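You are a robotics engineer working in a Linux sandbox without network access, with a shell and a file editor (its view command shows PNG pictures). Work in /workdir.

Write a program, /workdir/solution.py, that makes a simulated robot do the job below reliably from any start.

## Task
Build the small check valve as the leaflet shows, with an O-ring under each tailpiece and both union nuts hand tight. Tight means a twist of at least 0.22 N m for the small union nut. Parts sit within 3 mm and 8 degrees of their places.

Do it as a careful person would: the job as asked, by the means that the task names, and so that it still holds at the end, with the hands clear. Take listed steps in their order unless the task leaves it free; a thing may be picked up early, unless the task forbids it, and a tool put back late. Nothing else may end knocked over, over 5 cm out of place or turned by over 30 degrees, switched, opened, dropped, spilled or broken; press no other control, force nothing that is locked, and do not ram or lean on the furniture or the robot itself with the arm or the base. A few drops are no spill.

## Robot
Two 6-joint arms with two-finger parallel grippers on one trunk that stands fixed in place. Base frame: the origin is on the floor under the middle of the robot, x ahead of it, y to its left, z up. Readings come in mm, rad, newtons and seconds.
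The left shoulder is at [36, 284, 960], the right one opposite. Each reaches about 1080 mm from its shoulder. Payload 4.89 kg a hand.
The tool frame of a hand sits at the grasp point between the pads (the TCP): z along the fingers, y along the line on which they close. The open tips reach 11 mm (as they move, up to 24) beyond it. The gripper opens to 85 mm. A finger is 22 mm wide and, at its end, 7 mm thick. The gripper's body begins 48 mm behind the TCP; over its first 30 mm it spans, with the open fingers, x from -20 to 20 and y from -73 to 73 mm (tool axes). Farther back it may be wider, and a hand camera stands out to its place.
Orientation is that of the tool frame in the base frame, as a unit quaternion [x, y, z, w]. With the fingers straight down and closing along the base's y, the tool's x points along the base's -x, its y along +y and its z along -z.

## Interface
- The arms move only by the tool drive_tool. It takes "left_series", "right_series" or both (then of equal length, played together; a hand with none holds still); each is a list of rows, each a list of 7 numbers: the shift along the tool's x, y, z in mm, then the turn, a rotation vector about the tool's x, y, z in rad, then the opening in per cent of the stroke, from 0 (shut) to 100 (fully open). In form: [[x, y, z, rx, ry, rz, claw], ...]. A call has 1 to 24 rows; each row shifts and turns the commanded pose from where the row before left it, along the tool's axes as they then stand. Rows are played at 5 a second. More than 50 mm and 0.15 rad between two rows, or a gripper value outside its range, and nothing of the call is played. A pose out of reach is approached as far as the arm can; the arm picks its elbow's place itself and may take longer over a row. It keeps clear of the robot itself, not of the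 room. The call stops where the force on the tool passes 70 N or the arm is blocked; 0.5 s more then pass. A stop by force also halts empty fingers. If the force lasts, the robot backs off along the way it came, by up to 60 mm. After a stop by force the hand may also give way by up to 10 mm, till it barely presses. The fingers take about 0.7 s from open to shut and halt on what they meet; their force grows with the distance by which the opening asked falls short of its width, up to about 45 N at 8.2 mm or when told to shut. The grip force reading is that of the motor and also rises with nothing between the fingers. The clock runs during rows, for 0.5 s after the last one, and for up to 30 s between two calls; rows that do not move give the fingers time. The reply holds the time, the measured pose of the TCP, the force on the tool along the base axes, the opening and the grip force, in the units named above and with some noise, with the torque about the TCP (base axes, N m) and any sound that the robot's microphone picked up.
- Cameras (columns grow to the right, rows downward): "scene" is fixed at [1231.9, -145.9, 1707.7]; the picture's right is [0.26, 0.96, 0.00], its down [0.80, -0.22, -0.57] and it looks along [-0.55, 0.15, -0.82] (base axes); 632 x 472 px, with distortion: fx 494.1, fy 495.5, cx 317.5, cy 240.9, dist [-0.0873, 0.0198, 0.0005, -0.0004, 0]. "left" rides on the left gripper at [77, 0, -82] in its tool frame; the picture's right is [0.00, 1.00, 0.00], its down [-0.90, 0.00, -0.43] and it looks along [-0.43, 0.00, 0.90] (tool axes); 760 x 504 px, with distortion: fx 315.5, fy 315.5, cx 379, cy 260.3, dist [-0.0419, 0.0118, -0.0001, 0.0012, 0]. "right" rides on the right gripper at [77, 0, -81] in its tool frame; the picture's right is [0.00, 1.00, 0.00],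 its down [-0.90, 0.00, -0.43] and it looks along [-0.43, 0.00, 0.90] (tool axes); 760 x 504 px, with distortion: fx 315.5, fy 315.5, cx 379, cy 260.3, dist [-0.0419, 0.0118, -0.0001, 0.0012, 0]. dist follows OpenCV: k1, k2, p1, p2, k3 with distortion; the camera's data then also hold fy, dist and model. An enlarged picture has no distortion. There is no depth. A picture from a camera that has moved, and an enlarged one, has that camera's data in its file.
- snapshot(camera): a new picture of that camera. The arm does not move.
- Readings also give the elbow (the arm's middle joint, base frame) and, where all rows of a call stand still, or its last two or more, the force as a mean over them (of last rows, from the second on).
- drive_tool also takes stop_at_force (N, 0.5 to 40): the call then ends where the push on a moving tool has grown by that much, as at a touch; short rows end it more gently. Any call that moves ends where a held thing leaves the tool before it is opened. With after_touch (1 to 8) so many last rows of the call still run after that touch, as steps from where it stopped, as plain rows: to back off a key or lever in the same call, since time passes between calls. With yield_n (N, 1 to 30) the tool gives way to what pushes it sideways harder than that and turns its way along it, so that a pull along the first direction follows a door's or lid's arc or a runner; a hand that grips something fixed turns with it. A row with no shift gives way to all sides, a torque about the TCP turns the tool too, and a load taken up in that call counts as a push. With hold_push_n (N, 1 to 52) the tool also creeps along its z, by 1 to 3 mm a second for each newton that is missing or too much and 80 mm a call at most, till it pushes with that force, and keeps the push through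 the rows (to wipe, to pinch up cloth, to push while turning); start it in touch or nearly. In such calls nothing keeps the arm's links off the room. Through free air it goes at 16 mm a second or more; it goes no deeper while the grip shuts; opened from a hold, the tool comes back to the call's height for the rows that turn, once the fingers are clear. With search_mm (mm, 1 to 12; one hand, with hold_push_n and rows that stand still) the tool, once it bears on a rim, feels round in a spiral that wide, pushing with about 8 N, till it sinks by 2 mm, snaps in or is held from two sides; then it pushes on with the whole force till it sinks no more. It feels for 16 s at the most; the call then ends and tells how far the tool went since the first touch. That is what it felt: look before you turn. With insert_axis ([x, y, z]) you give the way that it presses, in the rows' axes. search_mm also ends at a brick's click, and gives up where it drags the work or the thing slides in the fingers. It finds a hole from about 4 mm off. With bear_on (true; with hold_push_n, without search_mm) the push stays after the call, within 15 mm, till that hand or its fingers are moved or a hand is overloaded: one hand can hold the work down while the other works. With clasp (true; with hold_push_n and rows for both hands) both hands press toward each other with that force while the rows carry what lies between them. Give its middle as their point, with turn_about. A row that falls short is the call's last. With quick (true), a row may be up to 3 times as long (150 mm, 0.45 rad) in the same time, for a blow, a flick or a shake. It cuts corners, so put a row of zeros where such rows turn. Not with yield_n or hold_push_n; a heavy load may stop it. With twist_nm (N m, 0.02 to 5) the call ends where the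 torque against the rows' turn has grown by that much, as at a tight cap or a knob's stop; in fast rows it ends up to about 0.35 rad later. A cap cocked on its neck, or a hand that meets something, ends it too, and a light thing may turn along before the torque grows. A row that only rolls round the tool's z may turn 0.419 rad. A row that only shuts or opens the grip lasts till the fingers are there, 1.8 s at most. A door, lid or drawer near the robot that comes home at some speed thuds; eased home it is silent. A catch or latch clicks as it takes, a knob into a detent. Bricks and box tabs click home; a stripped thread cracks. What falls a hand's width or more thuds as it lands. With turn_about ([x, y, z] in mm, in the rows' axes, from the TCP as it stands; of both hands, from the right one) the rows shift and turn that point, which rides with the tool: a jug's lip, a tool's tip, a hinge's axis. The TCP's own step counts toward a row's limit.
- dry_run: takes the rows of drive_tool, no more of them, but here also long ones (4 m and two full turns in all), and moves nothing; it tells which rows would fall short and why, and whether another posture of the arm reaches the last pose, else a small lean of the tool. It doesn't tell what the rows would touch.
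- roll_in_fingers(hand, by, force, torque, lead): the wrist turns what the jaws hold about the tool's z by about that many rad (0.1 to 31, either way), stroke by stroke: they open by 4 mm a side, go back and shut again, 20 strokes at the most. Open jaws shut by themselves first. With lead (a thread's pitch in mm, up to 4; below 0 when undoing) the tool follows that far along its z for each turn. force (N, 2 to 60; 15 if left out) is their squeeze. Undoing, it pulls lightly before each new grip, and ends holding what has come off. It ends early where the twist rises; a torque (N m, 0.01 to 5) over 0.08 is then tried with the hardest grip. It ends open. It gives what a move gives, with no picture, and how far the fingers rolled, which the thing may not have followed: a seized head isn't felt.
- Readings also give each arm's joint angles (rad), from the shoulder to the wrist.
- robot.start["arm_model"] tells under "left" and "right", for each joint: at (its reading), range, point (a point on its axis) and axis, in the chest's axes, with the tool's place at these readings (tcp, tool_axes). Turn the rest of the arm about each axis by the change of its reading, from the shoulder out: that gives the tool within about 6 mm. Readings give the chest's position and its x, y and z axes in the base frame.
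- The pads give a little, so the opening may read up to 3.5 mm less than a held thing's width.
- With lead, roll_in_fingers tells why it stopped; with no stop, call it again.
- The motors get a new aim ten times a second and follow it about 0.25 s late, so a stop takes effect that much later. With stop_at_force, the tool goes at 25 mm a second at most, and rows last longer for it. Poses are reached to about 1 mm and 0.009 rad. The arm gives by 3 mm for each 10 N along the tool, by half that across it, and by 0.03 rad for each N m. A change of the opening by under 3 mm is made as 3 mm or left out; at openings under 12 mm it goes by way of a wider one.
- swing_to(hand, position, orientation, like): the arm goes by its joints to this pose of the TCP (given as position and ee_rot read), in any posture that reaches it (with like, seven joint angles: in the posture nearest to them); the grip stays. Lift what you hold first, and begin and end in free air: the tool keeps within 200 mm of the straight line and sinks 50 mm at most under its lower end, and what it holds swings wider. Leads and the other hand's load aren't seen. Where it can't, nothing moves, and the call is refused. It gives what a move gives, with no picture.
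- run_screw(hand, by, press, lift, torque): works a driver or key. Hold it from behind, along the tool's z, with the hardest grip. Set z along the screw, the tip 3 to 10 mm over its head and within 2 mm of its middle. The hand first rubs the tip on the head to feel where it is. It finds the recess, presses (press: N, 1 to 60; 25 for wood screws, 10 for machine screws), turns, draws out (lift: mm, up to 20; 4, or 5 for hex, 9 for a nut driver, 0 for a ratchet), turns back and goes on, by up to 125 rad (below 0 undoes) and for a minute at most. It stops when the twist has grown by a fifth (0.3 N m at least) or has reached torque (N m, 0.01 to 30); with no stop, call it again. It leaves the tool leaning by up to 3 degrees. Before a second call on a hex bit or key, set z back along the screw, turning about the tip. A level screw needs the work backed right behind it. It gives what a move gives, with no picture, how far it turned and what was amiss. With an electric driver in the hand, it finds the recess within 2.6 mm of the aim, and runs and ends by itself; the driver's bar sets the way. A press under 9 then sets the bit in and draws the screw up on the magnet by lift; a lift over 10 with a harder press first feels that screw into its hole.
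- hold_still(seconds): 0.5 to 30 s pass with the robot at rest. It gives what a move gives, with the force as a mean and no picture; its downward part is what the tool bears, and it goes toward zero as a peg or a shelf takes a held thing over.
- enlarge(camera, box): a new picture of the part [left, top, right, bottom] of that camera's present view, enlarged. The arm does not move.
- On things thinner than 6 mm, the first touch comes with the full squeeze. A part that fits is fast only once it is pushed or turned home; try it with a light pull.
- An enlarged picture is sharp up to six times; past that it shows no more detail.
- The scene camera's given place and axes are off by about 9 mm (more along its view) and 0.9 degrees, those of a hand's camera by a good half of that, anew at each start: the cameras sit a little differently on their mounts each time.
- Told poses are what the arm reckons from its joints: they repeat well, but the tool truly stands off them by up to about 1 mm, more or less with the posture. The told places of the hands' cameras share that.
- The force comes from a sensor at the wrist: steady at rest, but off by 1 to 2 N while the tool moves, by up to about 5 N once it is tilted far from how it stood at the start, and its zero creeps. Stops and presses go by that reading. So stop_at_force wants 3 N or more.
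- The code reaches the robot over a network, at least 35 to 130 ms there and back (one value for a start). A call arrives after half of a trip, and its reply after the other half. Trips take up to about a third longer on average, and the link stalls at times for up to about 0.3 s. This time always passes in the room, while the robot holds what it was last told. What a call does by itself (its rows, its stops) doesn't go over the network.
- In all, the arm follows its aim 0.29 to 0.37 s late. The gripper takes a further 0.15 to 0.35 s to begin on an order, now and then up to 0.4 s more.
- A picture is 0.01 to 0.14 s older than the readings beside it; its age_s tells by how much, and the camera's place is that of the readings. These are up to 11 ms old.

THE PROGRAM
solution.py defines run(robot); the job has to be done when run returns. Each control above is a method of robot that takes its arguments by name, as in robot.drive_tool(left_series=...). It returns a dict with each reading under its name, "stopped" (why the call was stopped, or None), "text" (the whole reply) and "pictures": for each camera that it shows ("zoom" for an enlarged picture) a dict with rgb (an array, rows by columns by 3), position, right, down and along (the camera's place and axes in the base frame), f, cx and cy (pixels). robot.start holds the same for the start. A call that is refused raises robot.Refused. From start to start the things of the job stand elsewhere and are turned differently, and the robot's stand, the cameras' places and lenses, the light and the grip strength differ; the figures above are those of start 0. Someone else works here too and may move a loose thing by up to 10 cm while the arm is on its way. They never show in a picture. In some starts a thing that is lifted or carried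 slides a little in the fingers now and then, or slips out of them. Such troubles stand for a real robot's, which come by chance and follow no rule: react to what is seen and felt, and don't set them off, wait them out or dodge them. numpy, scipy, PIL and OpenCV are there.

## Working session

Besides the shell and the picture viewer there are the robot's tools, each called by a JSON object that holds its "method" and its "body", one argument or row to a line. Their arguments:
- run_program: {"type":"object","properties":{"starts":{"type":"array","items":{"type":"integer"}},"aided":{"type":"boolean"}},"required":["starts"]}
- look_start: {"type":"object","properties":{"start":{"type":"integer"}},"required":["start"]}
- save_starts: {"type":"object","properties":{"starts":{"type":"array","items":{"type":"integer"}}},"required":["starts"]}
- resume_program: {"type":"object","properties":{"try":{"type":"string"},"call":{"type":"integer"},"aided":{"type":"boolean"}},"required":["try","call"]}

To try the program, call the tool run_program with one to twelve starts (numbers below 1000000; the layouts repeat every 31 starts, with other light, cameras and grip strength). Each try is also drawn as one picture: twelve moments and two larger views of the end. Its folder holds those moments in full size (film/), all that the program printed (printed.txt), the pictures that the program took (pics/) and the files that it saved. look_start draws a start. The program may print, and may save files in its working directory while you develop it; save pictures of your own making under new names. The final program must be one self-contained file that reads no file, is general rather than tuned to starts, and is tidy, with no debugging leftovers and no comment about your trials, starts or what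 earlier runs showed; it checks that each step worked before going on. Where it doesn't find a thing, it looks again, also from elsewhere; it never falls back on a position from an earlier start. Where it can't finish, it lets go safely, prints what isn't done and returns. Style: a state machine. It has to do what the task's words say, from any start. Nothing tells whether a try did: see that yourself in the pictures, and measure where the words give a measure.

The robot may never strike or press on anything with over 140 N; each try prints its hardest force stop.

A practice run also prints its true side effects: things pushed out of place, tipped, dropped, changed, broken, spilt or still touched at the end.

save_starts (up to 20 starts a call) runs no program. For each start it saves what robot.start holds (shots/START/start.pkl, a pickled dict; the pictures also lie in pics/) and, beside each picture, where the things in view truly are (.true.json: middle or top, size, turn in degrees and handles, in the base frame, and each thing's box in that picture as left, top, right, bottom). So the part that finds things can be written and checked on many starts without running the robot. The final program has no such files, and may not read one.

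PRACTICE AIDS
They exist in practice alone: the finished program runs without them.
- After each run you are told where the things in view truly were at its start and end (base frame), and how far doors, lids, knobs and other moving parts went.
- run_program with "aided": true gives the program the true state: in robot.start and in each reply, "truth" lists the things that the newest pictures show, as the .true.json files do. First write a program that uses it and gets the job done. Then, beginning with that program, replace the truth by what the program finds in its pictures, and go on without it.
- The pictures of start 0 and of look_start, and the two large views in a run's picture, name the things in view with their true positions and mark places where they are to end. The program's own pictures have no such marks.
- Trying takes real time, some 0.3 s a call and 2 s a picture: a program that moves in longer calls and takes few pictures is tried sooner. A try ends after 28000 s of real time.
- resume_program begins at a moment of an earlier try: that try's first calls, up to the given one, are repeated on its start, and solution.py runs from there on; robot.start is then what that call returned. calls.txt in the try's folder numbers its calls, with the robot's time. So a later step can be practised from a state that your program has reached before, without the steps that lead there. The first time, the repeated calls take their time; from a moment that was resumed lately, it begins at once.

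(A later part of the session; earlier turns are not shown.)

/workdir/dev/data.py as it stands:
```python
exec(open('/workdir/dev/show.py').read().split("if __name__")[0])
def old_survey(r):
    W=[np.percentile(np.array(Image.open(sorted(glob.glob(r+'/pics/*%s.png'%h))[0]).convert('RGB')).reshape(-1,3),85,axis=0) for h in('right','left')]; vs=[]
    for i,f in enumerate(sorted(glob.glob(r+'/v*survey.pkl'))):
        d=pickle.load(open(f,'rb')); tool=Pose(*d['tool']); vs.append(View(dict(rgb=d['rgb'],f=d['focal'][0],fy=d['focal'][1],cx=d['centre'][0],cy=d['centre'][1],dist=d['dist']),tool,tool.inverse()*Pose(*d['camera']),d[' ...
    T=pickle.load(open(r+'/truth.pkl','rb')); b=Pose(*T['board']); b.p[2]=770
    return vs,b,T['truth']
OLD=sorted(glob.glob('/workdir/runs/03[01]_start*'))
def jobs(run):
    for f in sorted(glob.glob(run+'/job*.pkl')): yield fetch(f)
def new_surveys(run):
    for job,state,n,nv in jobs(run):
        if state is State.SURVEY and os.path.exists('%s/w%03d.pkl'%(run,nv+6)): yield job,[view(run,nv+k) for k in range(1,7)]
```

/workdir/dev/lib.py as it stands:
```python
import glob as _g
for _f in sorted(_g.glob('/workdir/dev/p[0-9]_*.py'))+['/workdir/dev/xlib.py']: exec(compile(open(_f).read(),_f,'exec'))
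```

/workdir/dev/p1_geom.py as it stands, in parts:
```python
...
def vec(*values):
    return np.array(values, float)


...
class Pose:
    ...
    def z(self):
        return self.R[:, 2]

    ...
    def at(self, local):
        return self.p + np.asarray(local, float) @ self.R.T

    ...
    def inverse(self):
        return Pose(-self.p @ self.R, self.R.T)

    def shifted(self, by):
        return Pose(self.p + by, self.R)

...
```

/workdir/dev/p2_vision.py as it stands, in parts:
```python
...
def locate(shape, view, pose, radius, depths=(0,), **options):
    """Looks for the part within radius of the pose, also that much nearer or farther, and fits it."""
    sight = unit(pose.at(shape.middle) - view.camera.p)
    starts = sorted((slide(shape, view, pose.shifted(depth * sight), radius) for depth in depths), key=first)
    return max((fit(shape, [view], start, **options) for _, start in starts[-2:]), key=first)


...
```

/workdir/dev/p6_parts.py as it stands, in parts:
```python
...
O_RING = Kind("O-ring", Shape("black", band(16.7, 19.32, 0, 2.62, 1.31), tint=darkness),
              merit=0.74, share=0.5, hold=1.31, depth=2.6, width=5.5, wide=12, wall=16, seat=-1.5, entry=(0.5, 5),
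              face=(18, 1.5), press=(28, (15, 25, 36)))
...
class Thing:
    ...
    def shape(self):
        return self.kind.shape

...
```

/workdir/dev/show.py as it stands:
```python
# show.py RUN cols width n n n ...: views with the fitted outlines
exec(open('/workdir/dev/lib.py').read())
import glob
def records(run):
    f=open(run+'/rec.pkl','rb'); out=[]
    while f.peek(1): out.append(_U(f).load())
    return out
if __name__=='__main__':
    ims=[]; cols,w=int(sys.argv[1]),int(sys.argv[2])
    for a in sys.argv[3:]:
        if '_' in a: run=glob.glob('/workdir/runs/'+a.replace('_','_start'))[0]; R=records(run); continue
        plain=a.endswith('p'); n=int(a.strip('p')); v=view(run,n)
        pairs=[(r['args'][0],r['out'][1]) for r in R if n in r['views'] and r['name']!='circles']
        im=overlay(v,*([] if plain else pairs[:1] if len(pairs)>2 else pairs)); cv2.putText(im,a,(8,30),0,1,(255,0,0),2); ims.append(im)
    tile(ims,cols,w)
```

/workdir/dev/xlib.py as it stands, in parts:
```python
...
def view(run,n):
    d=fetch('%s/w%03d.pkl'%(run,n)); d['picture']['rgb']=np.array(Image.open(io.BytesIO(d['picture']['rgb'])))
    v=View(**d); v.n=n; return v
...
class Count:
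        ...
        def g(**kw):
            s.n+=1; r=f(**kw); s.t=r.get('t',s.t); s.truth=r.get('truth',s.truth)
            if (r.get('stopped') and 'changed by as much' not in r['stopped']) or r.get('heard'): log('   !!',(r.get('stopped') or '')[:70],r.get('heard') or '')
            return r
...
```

```bash
cd /workdir; for s in 62 94 65 67 68 69 70 71 72 73 74 77; do echo "--- $s"; awk '/== FETCH O-ring/{p=1} /== FETCH tailpiece|== SURVEY/{p=0} p' runs/040_start$s/log.txt | grep -v "measure\|circles\|==" | cut -c1-150 | head -18; done > /tmp/o.txt; head -c 16000 /tmp/o.txt
```

```text
--- 62
272 458s   grasp right cost 2 lean 10 tilt 10 0.0s
275 462s   pick O_RING 71 1.00 d(tool) [-0.1  0.1  0.3] [ 0.1 -9.8] w 12.0 true-est [ 0.1 -0.2 -0.7] t0
277 466s   feel pick True short [-0.  -0.1  0.4] at [447.8  44.7 801.5] w 12.0
280 468s   sight O_RING 72 1.00 d(tool) [ 0.3 -0.2  0.1] [  0.1 -10.6] w 6.4 true-est [ 0.8  0.3 -0.9] t1
288 479s   sight O_RING 75 1.00 d(tool) [-0.   0.   0.2] [  0.  -11.3] w 6.0 true-est [-0.  -0.1 -0.2] t1
290 482s   feel insert True short [-0.2 -0.3  2. ] at [697.8   9.  900.2] w 6.0
303 502s    !! stopped in row 15 (right hand): the force on the tool changed by as mu snap
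303 502s   feel press True short [0.1 0.  4.4] at [689.4  -7.7 899.3] w 28.0
307 509s   feel press True short [-0.6 -0.1 14. ] at [689.1  -7.6 899.3] w 28.0
479 804s   grasp left cost 6 lean 20 tilt 20 0.0s
482 807s   pick O_RING 107 1.00 d(tool) [ 0.1 -0.  -0.6] [ -0.3 -19.5] w 11.6 true-est [ 0.4 -0.4  0.1] t0
484 810s   feel pick False short [-0.2  0.   0.4] at [486.4 -43.6 799. ] w 11.6
487 813s   sight O_RING 108 1.00 d(tool) [ 0.2 -0.  -0.8] [ -0.2 -20.3] w 5.6 true-est [ 0.2 -0.4 -0. ] t1
495 824s   sight O_RING 111 1.00 d(tool) [0.  0.1 0.2] [ -0.2 -21.2] w 5.2 true-est [ 1.2 -0.5  0.7] t1
500 830s   feel insert True short [-0.  -0.3  1.8] at [678.3   8.8 925.6] w 5.2
513 851s    !! stopped in row 15 (left hand): the force on the tool changed by as muc snap
513 851s   feel press True short [ 0.3 -0.3  2.4] at [687.4 -13.4 925.2] w 28.0
517 858s   feel press True short [ 0.6 -0.2 14.1] at [687.5 -13.2 925.2] w 28.0
--- 94
268 451s   grasp right cost 4 lean 10 tilt 10 0.0s
271 454s   pick O_RING 71 1.00 d(tool) [0.5 0.1 0.3] [ 0.  -9.7] w 12.2 true-est [-0.3  0.8  0.3] t0
274 458s   feel pick True short [0.3 0.4 1.8] at [496.1 -14.9 802.2] w 12.2
277 461s   sight O_RING 72 0.99 d(tool) [-0.3 -0.3  0.3] [-0.4 -9.8] w 6.4 true-est [-0.6  1.4  0.2] t1
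285 473s   sight O_RING 75 1.00 d(tool) [-0.1  0.   0.2] [ -0.5 -10.3] w 6.4 true-est [-0.5  1.5  0.2] t0
288 478s   feel insert False short [-0.   0.3  0.6] at [739.3 -62.7 900.7] w 6.4
301 497s    !! stopped in row 15 (right hand): the force on the tool changed by as mu snap
301 497s   feel press True short [0.3 0.  5.5] at [729.5 -80.3 900.6] w 28.2
305 503s   feel press True short [ 0.   0.1 14. ] at [729.5 -80.3 900.6] w 28.2
604 1039s   grasp left cost 2 lean 10 tilt 10 0.0s
607 1042s   pick O_RING 138 1.00 d(tool) [ 0.  -0.2 -0.1] [ -0.1 -10.1] w 11.5 true-est [-0.6  0.5 -1.1] t0
609 1046s   feel pick False short [ 0.2 -0.5  0.9] at [532.8 -91.2 802. ] w 11.5
612 1048s   sight O_RING 139 1.00 d(tool) [-0.7 -0.7  0.6] [ -0.5 -12.6] w 6.1 true-est [-0.8 -0.2 -0.1] t3
620 1060s   sight O_RING 142 1.00 d(tool) [-0.   0.   0.2] [ -0.5 -13.3] w 6.1 true-est [-0.1  0.7 -0.4] t1
623 1064s   feel insert True short [0.2 0.3 2.7] at [731.5 -23.3 928. ] w 6.1
639 1087s    !! stopped in row 15 (left hand): the force on the tool changed by as muc snap
639 1087s   feel press True short [ 0.1 -0.3  5.4] at [739.8 -43.2 927.1] w 28.2
643 1093s   feel press True short [ 0.1 -0.2 15.4] at [740.  -43.6 927.3] w 28.2
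--- 65
248 417s   grasp right cost 4 lean 10 tilt 11 0.0s
251 420s   pick O_RING 67 1.00 d(tool) [ 0.1  0.3 -0.2] [ -0.3 -10.3] w 12.2 true-est [ 0.1  0.  -0.7] t0
253 424s   feel pick True short [-0.4 -1.   0.8] at [496.  -66.  801.4] w 12.2
256 426s   sight O_RING 68 1.00 d(tool) [ 1.1  0.2 -1.4] [ 1.9 -7.3] w 6.4 true-est [ 0.5 -0.1 -0.4] t4
264 438s   sight O_RING 71 1.00 d(tool) [-0.2 -0.   0.4] [ 2.6 -7.4] w 6.4 true-est [ 0.3  0.2 -0.4] t0
266 441s   feel insert True short [-0.   0.2  1.1] at [731.8 -43.4 900. ] w 6.4
279 462s    !! stopped in row 15 (right hand): the force on the tool changed by as mu snap
279 462s   feel press True short [0.4 0.4 4.6] at [720.7 -59.4 899.9] w 28.2
283 469s   feel press True short [ 0.  -0.3 14.1] at [720.6 -59.6 899.7] w 28.2
448 764s   grasp left cost 2 lean 10 tilt 10 0.0s
451 769s   pick O_RING 103 1.00 d(tool) [0.  0.1 0.1] [-0.  -9.9] w 11.5 true-est [-1.4  0.  -0.5] t0
453 772s   feel pick True short [-0.2  0.2  1.3] at [ 535.  -144.7  802.1] w 11.5
456 775s   sight O_RING 104 1.00 d(tool) [ 0.2 -0.3 -0.4] [ 1.2 -9.4] w 5.8 true-est [-0.8 -0.1  0.2] t1
464 787s   sight O_RING 107 1.00 d(tool) [-0.  -0.1  0.1] [  1.1 -10. ] w 5.8 true-est [-0.1 -0.9 -1.1] t1
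468 792s   feel insert True short [-0.2 -0.2  1.4] at [715.  -71.3 927.8] w 5.8
485 817s   grasp left cost 5 lean 10 tilt 10 0.0s
488 820s   pick O_RING 112 1.00 d(tool) [0.1 0.1 0.2] [-0.1 10.1] w 12.2 true-est [-1.2 -0.9 -0.4] t0
490 823s   feel pick True short [ 0.5 -0.8  4.3] at [716.1 -85.  929.1] w 12.2
--- 67
278 484s   grasp left cost 2 lean 10 tilt 10 0.0s
281 486s   pick O_RING 71 1.00 d(tool) [-0.  -0.  -0.2] [ 0.1 -9.7] w 11.9 true-est [ 0.1 -0.3 -1. ] t0
283 490s   feel pick False short [0.1 0.8 0.2] at [531.9 145.8 801.3] w 11.9
286 492s   sight O_RING 72 1.00 d(tool) [ 0.4 -0.6 -0.3] [  1.1 -10.4] w 6.1 true-est [-0.1  0.  -0.5] t1
294 504s   sight O_RING 75 1.00 d(tool) [-0.   0.1  0.2] [  1.2 -10.9] w 6.1 true-est [ 0.8 -0.5 -0.9] t1
296 508s   feel insert True short [ 0.  -0.   1.9] at [710.7  58.2 900. ] w 6.1
309 528s    !! stopped in row 15 (left hand): the force on the tool changed by as muc snap
309 528s   feel press True short [0.6 0.2 3.9] at [719.7  40.8 899.2] w 27.9
313 535s   feel press True short [ 0.1 -0.1 14.3] at [719.8  40.7 899.2] w 27.9
528 930s   grasp left cost 2 lean 10 tilt 10 0.0s
531 935s   pick O_RING 118 1.00 d(tool) [-0.1  0.5  0. ] [  0.2 -10.3] w 11.9 true-est [-0.4 -0.3 -1. ] t0
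535 940s   feel pick False short [-0.3  0.   0.3] at [531.5  59.8 801.6] w 11.9
538 943s   sight O_RING 119 1.00 d(tool) [ 0.3 -0.2  0.1] [  1.1 -10.4] w 6.1 true-est [ 0.3 -0.2 -0.9] t1
546 954s   sight O_RING 122 1.00 d(tool) [-0.1  0.   0.2] [  0.9 -11.1] w 6.1 true-est [ 0.2 -0.7 -0.8] t1
551 961s   feel insert False short [0.1 0.6 1. ] at [720.6  58.8 927.1] w 6.1
564 981s    !! stopped in row 15 (left hand): the force on the tool changed by as muc snap
564 981s   feel press True short [0.3 0.1 3.4] at [729.8  40.4 926.6] w 27.9
568 988s   feel press True short [ 0.2 -0.2 14.1] at [729.6  40.6 926.6] w 27.9
--- 68
294 514s   grasp right cost 6 lean 10 tilt 10 0.0s
297 516s   pick O_RING 77 1.00 d(tool) [ 0.1  0.  -0.1] [ -0.1 -10.1] w 12.0 true-est [ 0.1  0.1 -0.2] t0
299 520s   feel pick False short [-0.2  0.3  0.8] at [445.1  35.2 801.4] w 12.0
302 522s   sight O_RING 78 0.99 d(tool) [-0.2 -0.2 -0.7] [-1.6 -8.5] w 6.3 true-est [0.3 0.2 0.2] t2
310 533s   sight O_RING 81 0.99 d(tool) [-0.1  0.   0.2] [-1.5 -8.9] w 6.3 true-est [-0.3  0.1 -0.1] t0
315 539s   feel insert False short [-0.1  0.9  0.8] at [709.   48.9 899.6] w 6.3
328 558s    !! stopped in row 15 (right hand): the force on the tool changed by as mu snap
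328 558s   feel press True short [-0.2 -0.2  3.6] at [700.9  28.8 899.1] w 27.9
332 565s   feel press True short [ 0.   0.3 14.1] at [701.1  29.  899.3] w 27.9
504 862s   grasp left cost 2 lean 10 tilt 10 0.0s
507 867s   pick O_RING 113 1.00 d(tool) [-0.1  0.2 -0.4] [ 0.1 -9.9] w 12.0 true-est [-1.3 -1.  -0.9] t0
513 874s   feel pick True short [ 0.1 -0.4  0.6] at [485.  -44.4 801.2] w 12.0
516 876s   sight O_RING 114 1.00 d(tool) [-0.4 -0.2 -0.2] [  0.4 -10.6] w 5.7 true-est [-0.4 -1.1  0. ] t0
524 887s   sight O_RING 117 1.00 d(tool) [-0.1 -0.1  0.2] [  0.3 -11.5] w 5.2 true-est [-0.5 -1.5 -0.6] t1
526 891s   feel insert True short [ 0.5 -0.1  2. ] at [683.3  10.2 927.1] w 5.2
535 902s PRINT check: the O-ring is not in its place
535 902s SETBACK
538 911s    !!  thud, thud
--- 69
303 502s   grasp right cost 6 lean 20 tilt 20 0.0s
306 506s   pick O_RING 79 1.00 d(tool) [-0.3  0.4 -0.7] [ -0.1 -19.5] w 11.9 true-est [-0.4  0.  -0.4] t0
312 512s   feel pick False short [-0.3 -0.6 -0.1] at [393.4  89.9 798.9] w 11.9
315 514s   sight O_RING 80 0.98 d(tool) [ 0.4  0.2 -0.9] [  0. -20.] w 5.2 true-est [-0.3  0.1 -0.3] t0
323 526s   sight O_RING 83 1.00 d(tool) [-0.   0.1  0.1] [ -0.1 -20.3] w 5.2 true-est [-0.6 -0.5  0.4] t1
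325 529s   feel insert True short [-0.   0.1  3.8] at [630.3  11.4 899.9] w 5.2
334 540s PRINT check: the O-ring is not in its place
334 540s SETBACK
374 627s   grasp right cost 5 lean 10 tilt 10 0.0s
377 629s   pick O_RING 96 1.00 d(tool) [-0.4  0.2 -0.3] [-0.2 -9.9] w 11.9 true-est [-0.6  0.2 -0.3] t0
383 636s   feel pick False short [-0.3 -0.2  0.9] at [395.9  -0.8 801.3] w 11.9
386 639s   sight O_RING 97 1.00 d(tool) [ 0.1  0.3 -1.5] [ 1.5 -7.4] w 6.3 true-est [-0.5 -0.4 -0.2] t3
394 650s   sight O_RING 100 1.00 d(tool) [-0.1  0.   0.2] [ 1.8 -7.7] w 6.3 true-est [-0.7  0.1 -0.2] t1
399 655s   feel insert False short [0.2 0.  1. ] at [629.1   7.4 899.5] w 6.3
415 675s   grasp right cost 21 lean 0 tilt 0 0.0s
418 680s   pick O_RING 105 1.00 d(tool) [-0.2  0.5 -0. ] [0.1 0.1] w 11.9 true-est [-0.   0.4  0.4] t0
420 683s   feel pick False short [-0.1 -0.4  0.3] at [604.4  -2.  899.3] w 11.9
423 685s   sight O_RING 106 1.00 d(tool) [ 0.5 -0.3  0.5] [-2.7 -2.5] w 5.6 true-est [-0.7  0.3  0.1] t4
--- 70
284 474s   grasp right cost 5 lean 10 tilt 9 0.0s
288 483s   pick O_RING 71 1.00 d(tool) [ 0.3 -0.1 -0.3] [ 0.4 -9.8] w 12.0 true-est [-0.  -0.1 -0.9] t0
291 487s   feel pick False short [ 0.1 -0.5  0.6] at [484.  -60.8 801.5] w 12.0
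294 490s   sight O_RING 72 1.00 d(tool) [-0.3 -1.1  0. ] [-0.1 -9. ] w 5.6 true-est [-0.3 -0.5 -0.2] t1
302 502s   sight O_RING 75 1.00 d(tool) [0.  0.1 0.2] [-0.1 -9.5] w 5.6 true-est [-0.1 -0.   0. ] t1
308 508s   feel insert False short [0.8 0.6 1.1] at [708.8 -58.8 900. ] w 5.2
317 520s PRINT check: the O-ring is not in its place
317 520s SETBACK
356 596s   grasp right cost 5 lean 10 tilt 10 0.0s
359 599s   pick O_RING 88 1.00 d(tool) [-0.1 -0.2 -0.1] [ -0.1 -10.3] w 12.0 true-est [ 0.2  0.1 -0.6] t0
361 602s   feel pick True short [0.5 0.2 0.8] at [ 445.4 -150.1  801.5] w 12.0
364 605s   sight O_RING 89 0.97 d(tool) [ 0.1 -0.7 -0.2] [  0.4 -10.7] w 6.4 true-est [ 0.2  0.3 -0.6] t1
372 617s   sight O_RING 92 0.97 d(tool) [-0.  -0.1  0.2] [  0.5 -11.1] w 6.4 true-est [ 0.1  0.1 -1. ] t0
374 620s   feel insert True short [ 0.2 -0.2  1.6] at [738.3 -43.2 900.2] w 6.4
388 640s    !! stopped in row 15 (right hand): the force on the tool changed by as mu snap
388 640s   feel press True short [ 0.3 -0.1  4. ] at [728.7 -60.3 899.5] w 28.0
392 647s   feel press True short [ 0.2  0.1 14.2] at [728.8 -60.2 899.4] w 28.0
554 930s PRINT fetch: no O-ring is in sight
--- 71
238 398s   grasp right cost 2 lean 10 tilt 10 0.0s
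241 401s   pick O_RING 63 1.00 d(tool) [ 0.2  0.4 -0.2] [-0.1 -9.8] w 12.0 true-est [ 0.1 -0.1 -0.6] t0
243 405s   feel pick True short [-0.3 -0.3  0.8] at [396.1   5.  801.4] w 12.0
246 407s   sight O_RING 64 1.00 d(tool) [ 0.2  0.1 -0.9] [-1.8 -8.5] w 5.6 true-est [-0.1  0.3  0.1] t2
254 419s   sight O_RING 67 1.00 d(tool) [0.3 0.3 1.6] [ -3.  -13.6] w 5.6 true-est [-0.2  0.   0.1] t6
258 424s   feel insert True short [ 0.3 -0.2  1.8] at [622.7  69.6 899.9] w 5.6
274 446s   grasp right cost 19 lean 0 tilt 1 0.0s
277 449s   pick O_RING 72 1.00 d(tool) [ 0.2  0.  -0.2] [0.1 0.4] w 12.0 true-est [ 0.2 -0.   0.2] t0
279 452s   feel pick False short [-0.5  0.1  0.8] at [625.6  61.3 899.7] w 12.0
282 454s   sight O_RING 73 1.00 d(tool) [ 0.4 -0.2 -1.2] [-0.7  1.3] w 6.0 true-est [-0.5 -0.  -0.9] t1
290 464s   sight O_RING 76 1.00 d(tool) [ 0.1 -0.1  0. ] [-0.6  1.3] w 6.0 true-est [-0.3 -0.2 -0.1] t1
292 467s   feel insert False short [-0.2 -0.1 -0.2] at [601.8  47.1 899.6] w 6.0
306 487s    !! stopped in row 15 (right hand): the force on the tool changed by as mu snap
306 487s   feel press True short [-0.7 -0.3  4.1] at [616.4  48.8 899.2] w 28.0
310 494s   feel press True short [-0.4 -0.1 13.9] at [616.6  49.1 899.3] w 28.0
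478 796s   grasp left cost 2 lean 10 tilt 10 0.0s
481 802s   pick O_RING 108 1.00 d(tool) [-0.   0.1  0.3] [  0.2 -10.2] w 12.0 true-est [-0.6 -0.  -0.2] t0
483 805s   feel pick False short [ 0.3 -0.3  0.9] at [434.8  89.6 801.6] w 12.0
--- 72
327 553s   grasp right cost 3 lean 10 tilt 10 0.0s
330 556s   pick O_RING 85 1.00 d(tool) [0.3 0.3 0.3] [ -0.1 -10.4] w 12.0 true-est [0.2 0.3 0.1] t0
332 559s   feel pick True short [-0.2 -0.4  0.9] at [495.2  34.5 801.2] w 12.0
335 562s   sight O_RING 86 1.00 d(tool) [0.7 0.3 0.1] [  0.2 -10.5] w 6.5 true-est [0.2 0.4 0.3] t1
343 573s   sight O_RING 89 0.67 d(tool) [1.  1.2 1.7] [  1.1 -12.9] w 6.0 true-est [ 0.7 -0.8  0.2] t7
346 577s   feel insert False short [0.1 0.3 0.3] at [731.2 -42.7 899.9] w 6.0
362 598s   grasp right cost 14 lean 0 tilt 0 0.0s
365 602s   pick O_RING 94 1.00 d(tool) [0.1 0.4 0.3] [-0.2 -0. ] w 12.0 true-est [ 0.9 -0.8  0.4] t0
367 605s   feel pick False short [-0.2 -0.3  0.8] at [715.3 -49.  899.6] w 12.0
370 607s   sight O_RING 95 0.98 d(tool) [0.3 0.3 0.3] [-0.  -0.4] w 5.2 true-est [-0.2 -0.7  0. ] t1
378 618s   sight O_RING 98 0.98 d(tool) [ 0.  -0.   0.1] [ 0.  -0.4] w 5.2 true-est [ 0.1 -0.5  0.7] t0
380 621s   feel insert False short [ 0.1  0.5 -0.4] at [729.1 -45.5 900.4] w 5.2
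393 640s    !! stopped in row 15 (right hand): the force on the tool changed by as mu snap
393 640s   feel press True short [-0.1 -0.1  4.1] at [720.5 -59.8 899.1] w 28.1
397 647s   feel press True short [-0.3 -0.2 13.9] at [720.2 -59.8 899.3] w 28.1
569 940s   grasp left cost 2 lean 10 tilt 10 0.0s
572 943s   pick O_RING 130 1.00 d(tool) [ 0.3  0.1 -0.1] [  0.4 -10. ] w 12.4 true-est [-0.7 -0.1 -0.7] t0
574 947s   feel pick True short [ 0.4 -0.2  0.5] at [533.4 -40.9 801.2] w 12.4
--- 73
232 384s   grasp right cost 2 lean 10 tilt 10 0.0s
235 387s   pick O_RING 63 1.00 d(tool) [0.1 0.4 0.3] [-0.3 -9.9] w 12.1 true-est [ 0.  -0.2 -0.5] t0
237 391s   feel pick True short [-0.2 -0.6  0.6] at [446.1   4.6 801.6] w 12.1
240 393s   sight O_RING 64 1.00 d(tool) [ 0.6 -0.   0.3] [ -0.  -10.4] w 5.3 true-est [ 0.2 -0.6 -0.3] t1
248 406s   sight O_RING 67 1.00 d(tool) [0.  0.1 0.3] [  0.  -11.2] w 5.3 true-est [-0.3 -0.1  0.4] t1
252 412s   feel insert False short [-0.1  0.5  1.1] at [705.5 110.1 900. ] w 5.3
261 424s PRINT check: the O-ring is not in its place
261 424s SETBACK
264 433s    !!  thud
303 512s   grasp right cost 2 lean 10 tilt 10 0.0s
306 517s   pick O_RING 80 1.00 d(tool) [0.  0.5 0.4] [ 0.  -9.9] w 11.7 true-est [ 0.1 -0.4 -0.3] t0
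308 520s   feel pick False short [ 0.3 -0.2  0.5] at [446.7  90.1 801.5] w 11.7
311 523s   sight O_RING 81 1.00 d(tool) [-0.1 -0.5  0.6] [ -0.1 -10.4] w 5.5 true-est [ 0.4 -0.8  0.3] t1
319 536s   sight O_RING 84 1.00 d(tool) [0.  0.  0.2] [ -0.2 -11. ] w 5.5 true-est [ 0.4  0.1 -0.4] t1
321 539s   feel insert False short [ 0.6 -0.3  1.2] at [706.1 109.1 900.1] w 5.5
337 563s   grasp right cost 12 lean 10 tilt 9 0.0s
340 567s   pick O_RING 89 1.00 d(tool) [0.  0.4 0.1] [ 0.5 -9.1] w 12.1 true-est [-1.   0.2 -0.1] t0
344 572s   feel pick False short [ 0.5  0.  -0.2] at [730.4  86.6 898. ] w 12.1
--- 74
301 511s   grasp right cost 3 lean 10 tilt 10 0.0s
304 514s   pick O_RING 78 1.00 d(tool) [0.3 0.2 0.1] [ -0.3 -10. ] w 11.9 true-est [-0.   0.9 -0.7] t0
307 518s   feel pick True short [-0.4 -0.8  0.7] at [ 495.9 -146.3  801.6] w 11.9
310 521s   sight O_RING 79 1.00 d(tool) [ 1.  -0.  -0.2] [ 0.2 -9.6] w 5.6 true-est [-0.1  0.5 -0.2] t0
318 533s   sight O_RING 82 1.00 d(tool) [-0.1  0.   0.3] [ 0.6 -9.9] w 5.6 true-est [-0.1  0.6 -0.6] t1
322 538s   feel insert True short [-0.1  0.4  1.7] at [730.1 -40.4 900.4] w 5.6
331 549s PRINT check: the O-ring is not in its place
331 549s SETBACK
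370 630s   grasp right cost 3 lean 10 tilt 10 0.0s
373 633s   pick O_RING 95 1.00 d(tool) [0.5 0.3 0.1] [ -0.1 -10.2] w 11.9 
375 636s   feel pick True short [-0.5 -0.1  0.8] at [495.9 -60.7 801.6] w 11.9
378 639s   sight O_RING 96 1.00 d(tool) [ 0.5  0.1 -0.2] [ -0.4 -11.2] w 5.6 
386 650s   sight O_RING 99 1.00 d(tool) [-0.1  0.   0.4] [  0.1 -11.8] w 5.6 
388 654s   feel insert True short [-0.1  0.3  1.7] at [729.9 -40.  900.4] w 5.6
401 674s    !! stopped in 
```

```bash
cd /workdir && python3 dev/show.py 4 420 040_68 117p 118p 040_70 75p 76p 040_73 67p 68p 040_74 82p 83p 040_69 83p 84p 040_65 107p 108p 040_71 67p 68p 040_72 89p 90p
```

```text
(no output)
```

View /tmp/a.png

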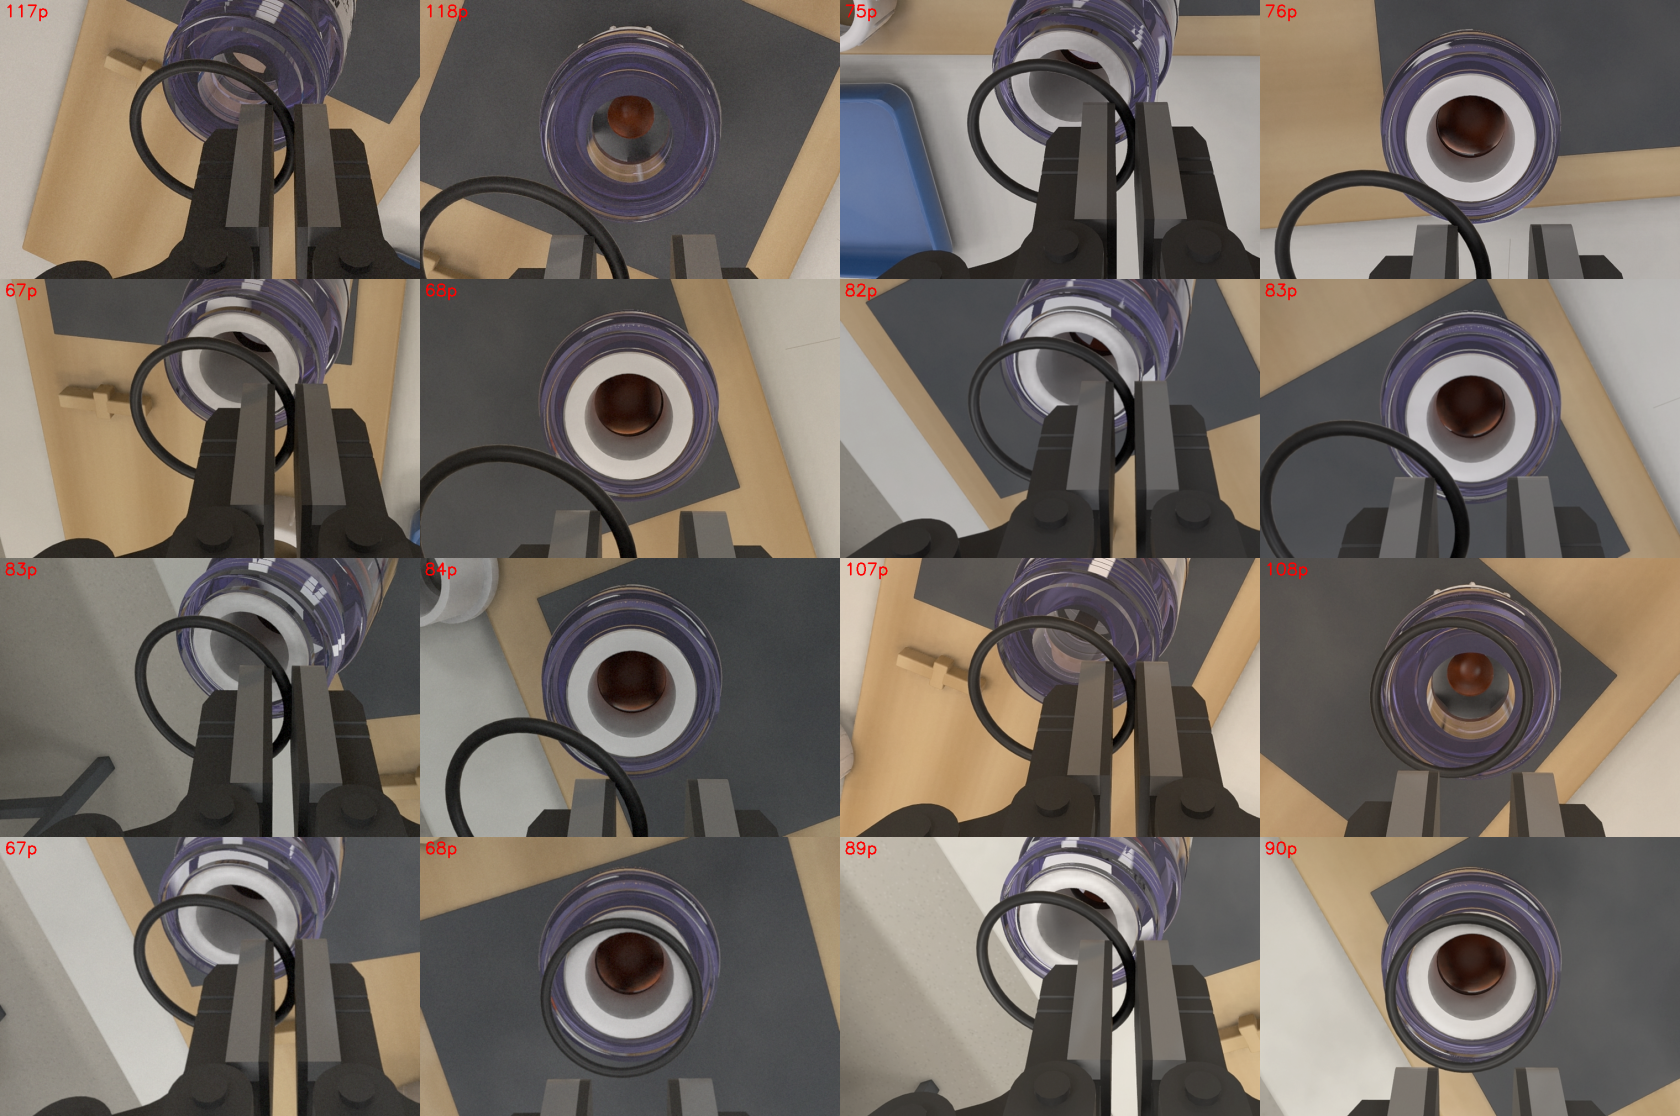

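```bash
cd /workdir && cat dev/x_ring.py; cat > /tmp/m.py <<'E'
exec(open('/workdir/dev/data.py').read())
for s,n in ((68,117),(70,75),(73,67),(74,82),(69,83)):
    run='/workdir/runs/040_start%d'%s
    r=[r for r in records(run) if r['views']==[n] and r['name']=='locate'][0]
    v=view(run,n); h=v.tool.inverse()*r['out'][1]; print(s,'held',h.at(O_RING.shape.middle).round(1),h.z.round(2),v.args['width'])
    for k in (1,2):
        v=view(run,n+k); sh,p=max((locate(O_RING.shape,v,v.tool*h.shifted(vec(0,d,0)),5) for d in (0,-3)),key=first); g=v.tool.inverse()*p
        print('   after %.2f'%sh,g.at(O_RING.shape.middle).round(1),g.z.round(2),v.args['width'])
E
python3 /tmp/m.py; grep -n "def fingertip" -A32 dev/p2_vision.py dev/p1_geom.py | cut -d- -f3- | head -50
```

```text
def run(robot):
    hook(); ROBOT[0]=r=Count(robot)
    job=Job(r); merit,board=find_board([a.look() for a in job.arms]); bench=Bench(board,job.arms); arm=job.arms[1]
    bench.make_way_for(arm); h=calibrate(bench,arm); bench.board=bench.board.shifted(UP*(h-STAND_HEIGHT-bench.board.p[2]))
    bench.clutter=bench.clutter[:1]
    stands=bench.board.at(RING_STANDS+STAND_HEIGHT*UP); out=-bench.board.R[:,0]; along=bench.board.R[:,1]
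    def T(p): return [(np.round(vec(*t['centre'])-p).tolist(),t['tilt']) for t in r.truth if t['name']=='thin o-ring' and norm(vec(*t['centre'])-p)<45]
    def grasp(mid,deg):
        a=deg*DEG; y=out*np.cos(a)-UP*np.sin(a); z=-UP*np.cos(a)-out*np.sin(a); R=np.column_stack([np.cross(y,z),y,z])
        if R[:,0]@heading(arm.yaw)>0: R=R@rot(UP*np.pi)
        return Pose(mid+out*16.0-z*fingertip(12),R)
    variants=[(0,6,0),(0,0,0),(3,6,0),(-3,6,0),(0,15,0),(0,6,3),(0,0,3)]
    for i,stand in enumerate(stands):
        ring=Thing(O_RING,on_axis(stand,UP)); arm.grip(12); inspect(bench,arm,ring)
        tool=grasp(ring.middle,12); bench.travel(arm,tool.shifted(-22*tool.z)); arm.move(tool.shifted(-5*tool.z),speed=40,exact=True)
        arm.feel(tool.shifted(2.6*tool.z),4,3); arm.grip(0); arm.follow([arm.pose.shifted(20*UP)],40)
        arm.follow([arm.pose.shifted(out*85)],80); arm.feel(arm.pose.shifted(-50*UP),10,3); arm.grip(12); arm.follow([arm.pose.shifted(-22*tool.z)],40)
        ring.pose=ring.pose.shifted(out*85-19*UP); inspect(bench,arm,ring); home=ring.middle.copy(); print('floor',home.round(1),T(home))
        for deg,push,shut in (variants if i==0 else variants[::-1]):
            try:
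                tool=grasp(ring.middle,deg); z=tool.z
                bench.travel(arm,tool.shifted(-22*z)); arm.rest(1)
                share,seen=locate(O_RING.shape,arm.look(ring.middle,40),ring.pose,15,firmness=(1,10))
                if share<.6 or angle_between(seen.z,UP)>.12: print('lost',share,T(home)); break
                ring.pose=on_axis(np.r_[seen.p[:2],ring.pose.p[2]],UP); tool=grasp(ring.middle,deg)
                arm.move(tool.shifted(-5*z),speed=40,exact=True)
                hit=arm.feel(tool.shifted(7*z),4,3); d=(arm.pose.p-tool.p)@z
                if push:
                    arm.push(push,4); d2=(arm.pose.p-tool.p)@z; arm.opening=shut; arm.push(push,7); arm.aim=arm.pose
                else: d2=d; arm.grip(shut)
                w,g=arm.width,arm._read('grasp_force'); F=arm._read('force')
                arm.follow([arm.pose.shifted(20*UP)],40); arm.rest(5)
                guess=ring.pose.shifted(arm.pose.p-tool.p-1.3*UP); share,seen=locate(O_RING.shape,arm.look(guess.p,30),guess,7)
                wall=arm.pose.local(seen.at(O_RING.shape.middle)+18*unit(out-seen.z*(seen.z@out)))
                print(i,(deg,push,shut),'d %.1f %.1f Fz %.0f'%(d,d2,F[2]),'w %.1f g %.0f'%(w,g),'-> w %.1f'%arm.width,'share %.2f'%share,'wall %.1f'%(fingertip(5)-wall[2]),T(home))
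                if arm.width>3.9 and share>.6: arm.feel(arm.pose.shifted(-24*UP),8,3)
                arm.grip(12); arm.follow([arm.pose.shifted(-22*z)],40)
            except Setback as e: print('setback',e)
dev/p2_vision.py:108:def fingertip(width):
    """How far the fingertips reach beyond the TCP at this opening."""
    return np.sqrt(57.1 ** 2 - (width / 2 - 5.5) ** 2) - 33.0


def hand_boxes(width):
    """Lowest and highest corners of boxes round the pads, their backs and links, the palm and the camera."""
    y, z = width / 2, fingertip(width)
    one = np.array([[(-11, y, z - 38), (11, y + 7.5, z)],
                    [(-8, y + 7, z - 40), (8, y + 13.5, z - 6)],
                    [(-19, y, z - 70), (19, y + 35, z - 38)]])
    other = one.copy()
    other[:, :, 1] = -one[:, ::-1, 1]
    return np.r_[one, other, [[(-20, -73, -100), (20, 73, -48)], [(-38, -38, -150), (38, 38, -94)],
                              [(30, -20, -125), (99, 20, -80)], [(-55, -18, -120), (-30, 18, -83)]]]


# ---------------------------------------------------------------- pictures

WHITE_LEVEL = 170


def has_colour(image, colour):
    """Where a white-balanced image shows this colour."""
    r, g, b = np.moveaxis(image / WHITE_LEVEL, -1, 0)
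    tests = {"purple": lambda: (b - g > 0.1 * g + 0.02) & (r > 0.93 * g),
             "orange": lambda: (r > 1.6 * g) & (g > 1.15 * b),
             "white": lambda: (g > 0.42) & (abs(r - b) < 0.28 * g),
             "grey": lambda: (g < 0.62) & (abs(r - b) < 0.13),
             "black": lambda: g < 0.5}
    return tests[colour]()

Traceback (most recent call last):
  File "/tmp/m.py", line 5, in <module>
    v=view(run,n); h=v.tool.inverse()*r['out'][1]; print(s,'held',h.at(O_RING.shape.middle).round(1),h.z.round(2),v.args['width'])
                                                                                                                  ^^^^^^
AttributeError: 'View' object has no attribute 'args'
```

```bash
cd /workdir && sed -i "s/,v.args\['width'\]/,v.width/g" /tmp/m.py; python3 /tmp/m.py; python3 dev/show.py 2 800 040_73 67p 68p 040_74 82p 83p
```

```text
68 held [ -0.  -15.7  24.1] [ 0.01 -0.2  -0.98] 5.2
   after 1.00 [ -0.5 -19.4  25. ] [-0.01 -0.2  -0.98] 12.0
   after 1.00 [ -0.4 -19.3  24.8] [-0.01 -0.2  -0.98] 12.0
70 held [  0.1 -16.1  24.1] [-0.   -0.17 -0.99] 5.6
   after 1.00 [ -0.1 -19.6  24.6] [-0.01 -0.17 -0.99] 12.0
   after 1.00 [ -0.2 -19.6  24.6] [-0.   -0.17 -0.99] 12.0
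73 held [  0.2 -15.6  24.7] [ 0.   -0.19 -0.98] 5.3
   after 1.00 [ -0.1 -19.3  25.7] [-0.01 -0.18 -0.98] 12.1
   after 1.00 [  0.1 -19.   25. ] [ 0.   -0.2  -0.98] 12.1
74 held [  0.3 -15.9  24.1] [ 0.01 -0.17 -0.98] 5.6
   after 1.00 [  0.5 -19.4  24.2] [ 0.   -0.18 -0.98] 11.9
   after 1.00 [  0.4 -19.3  24.1] [ 0.01 -0.18 -0.98] 11.9
69 held [ -0.1 -14.9  25.4] [-0.   -0.35 -0.94] 5.2
   after 1.00 [ -0.1 -18.7  25.2] [ 0.   -0.31 -0.95] 11.9
   after 0.35 [ -0.2 -12.8  26.8] [-0.03 -0.3  -0.95] 11.9
```

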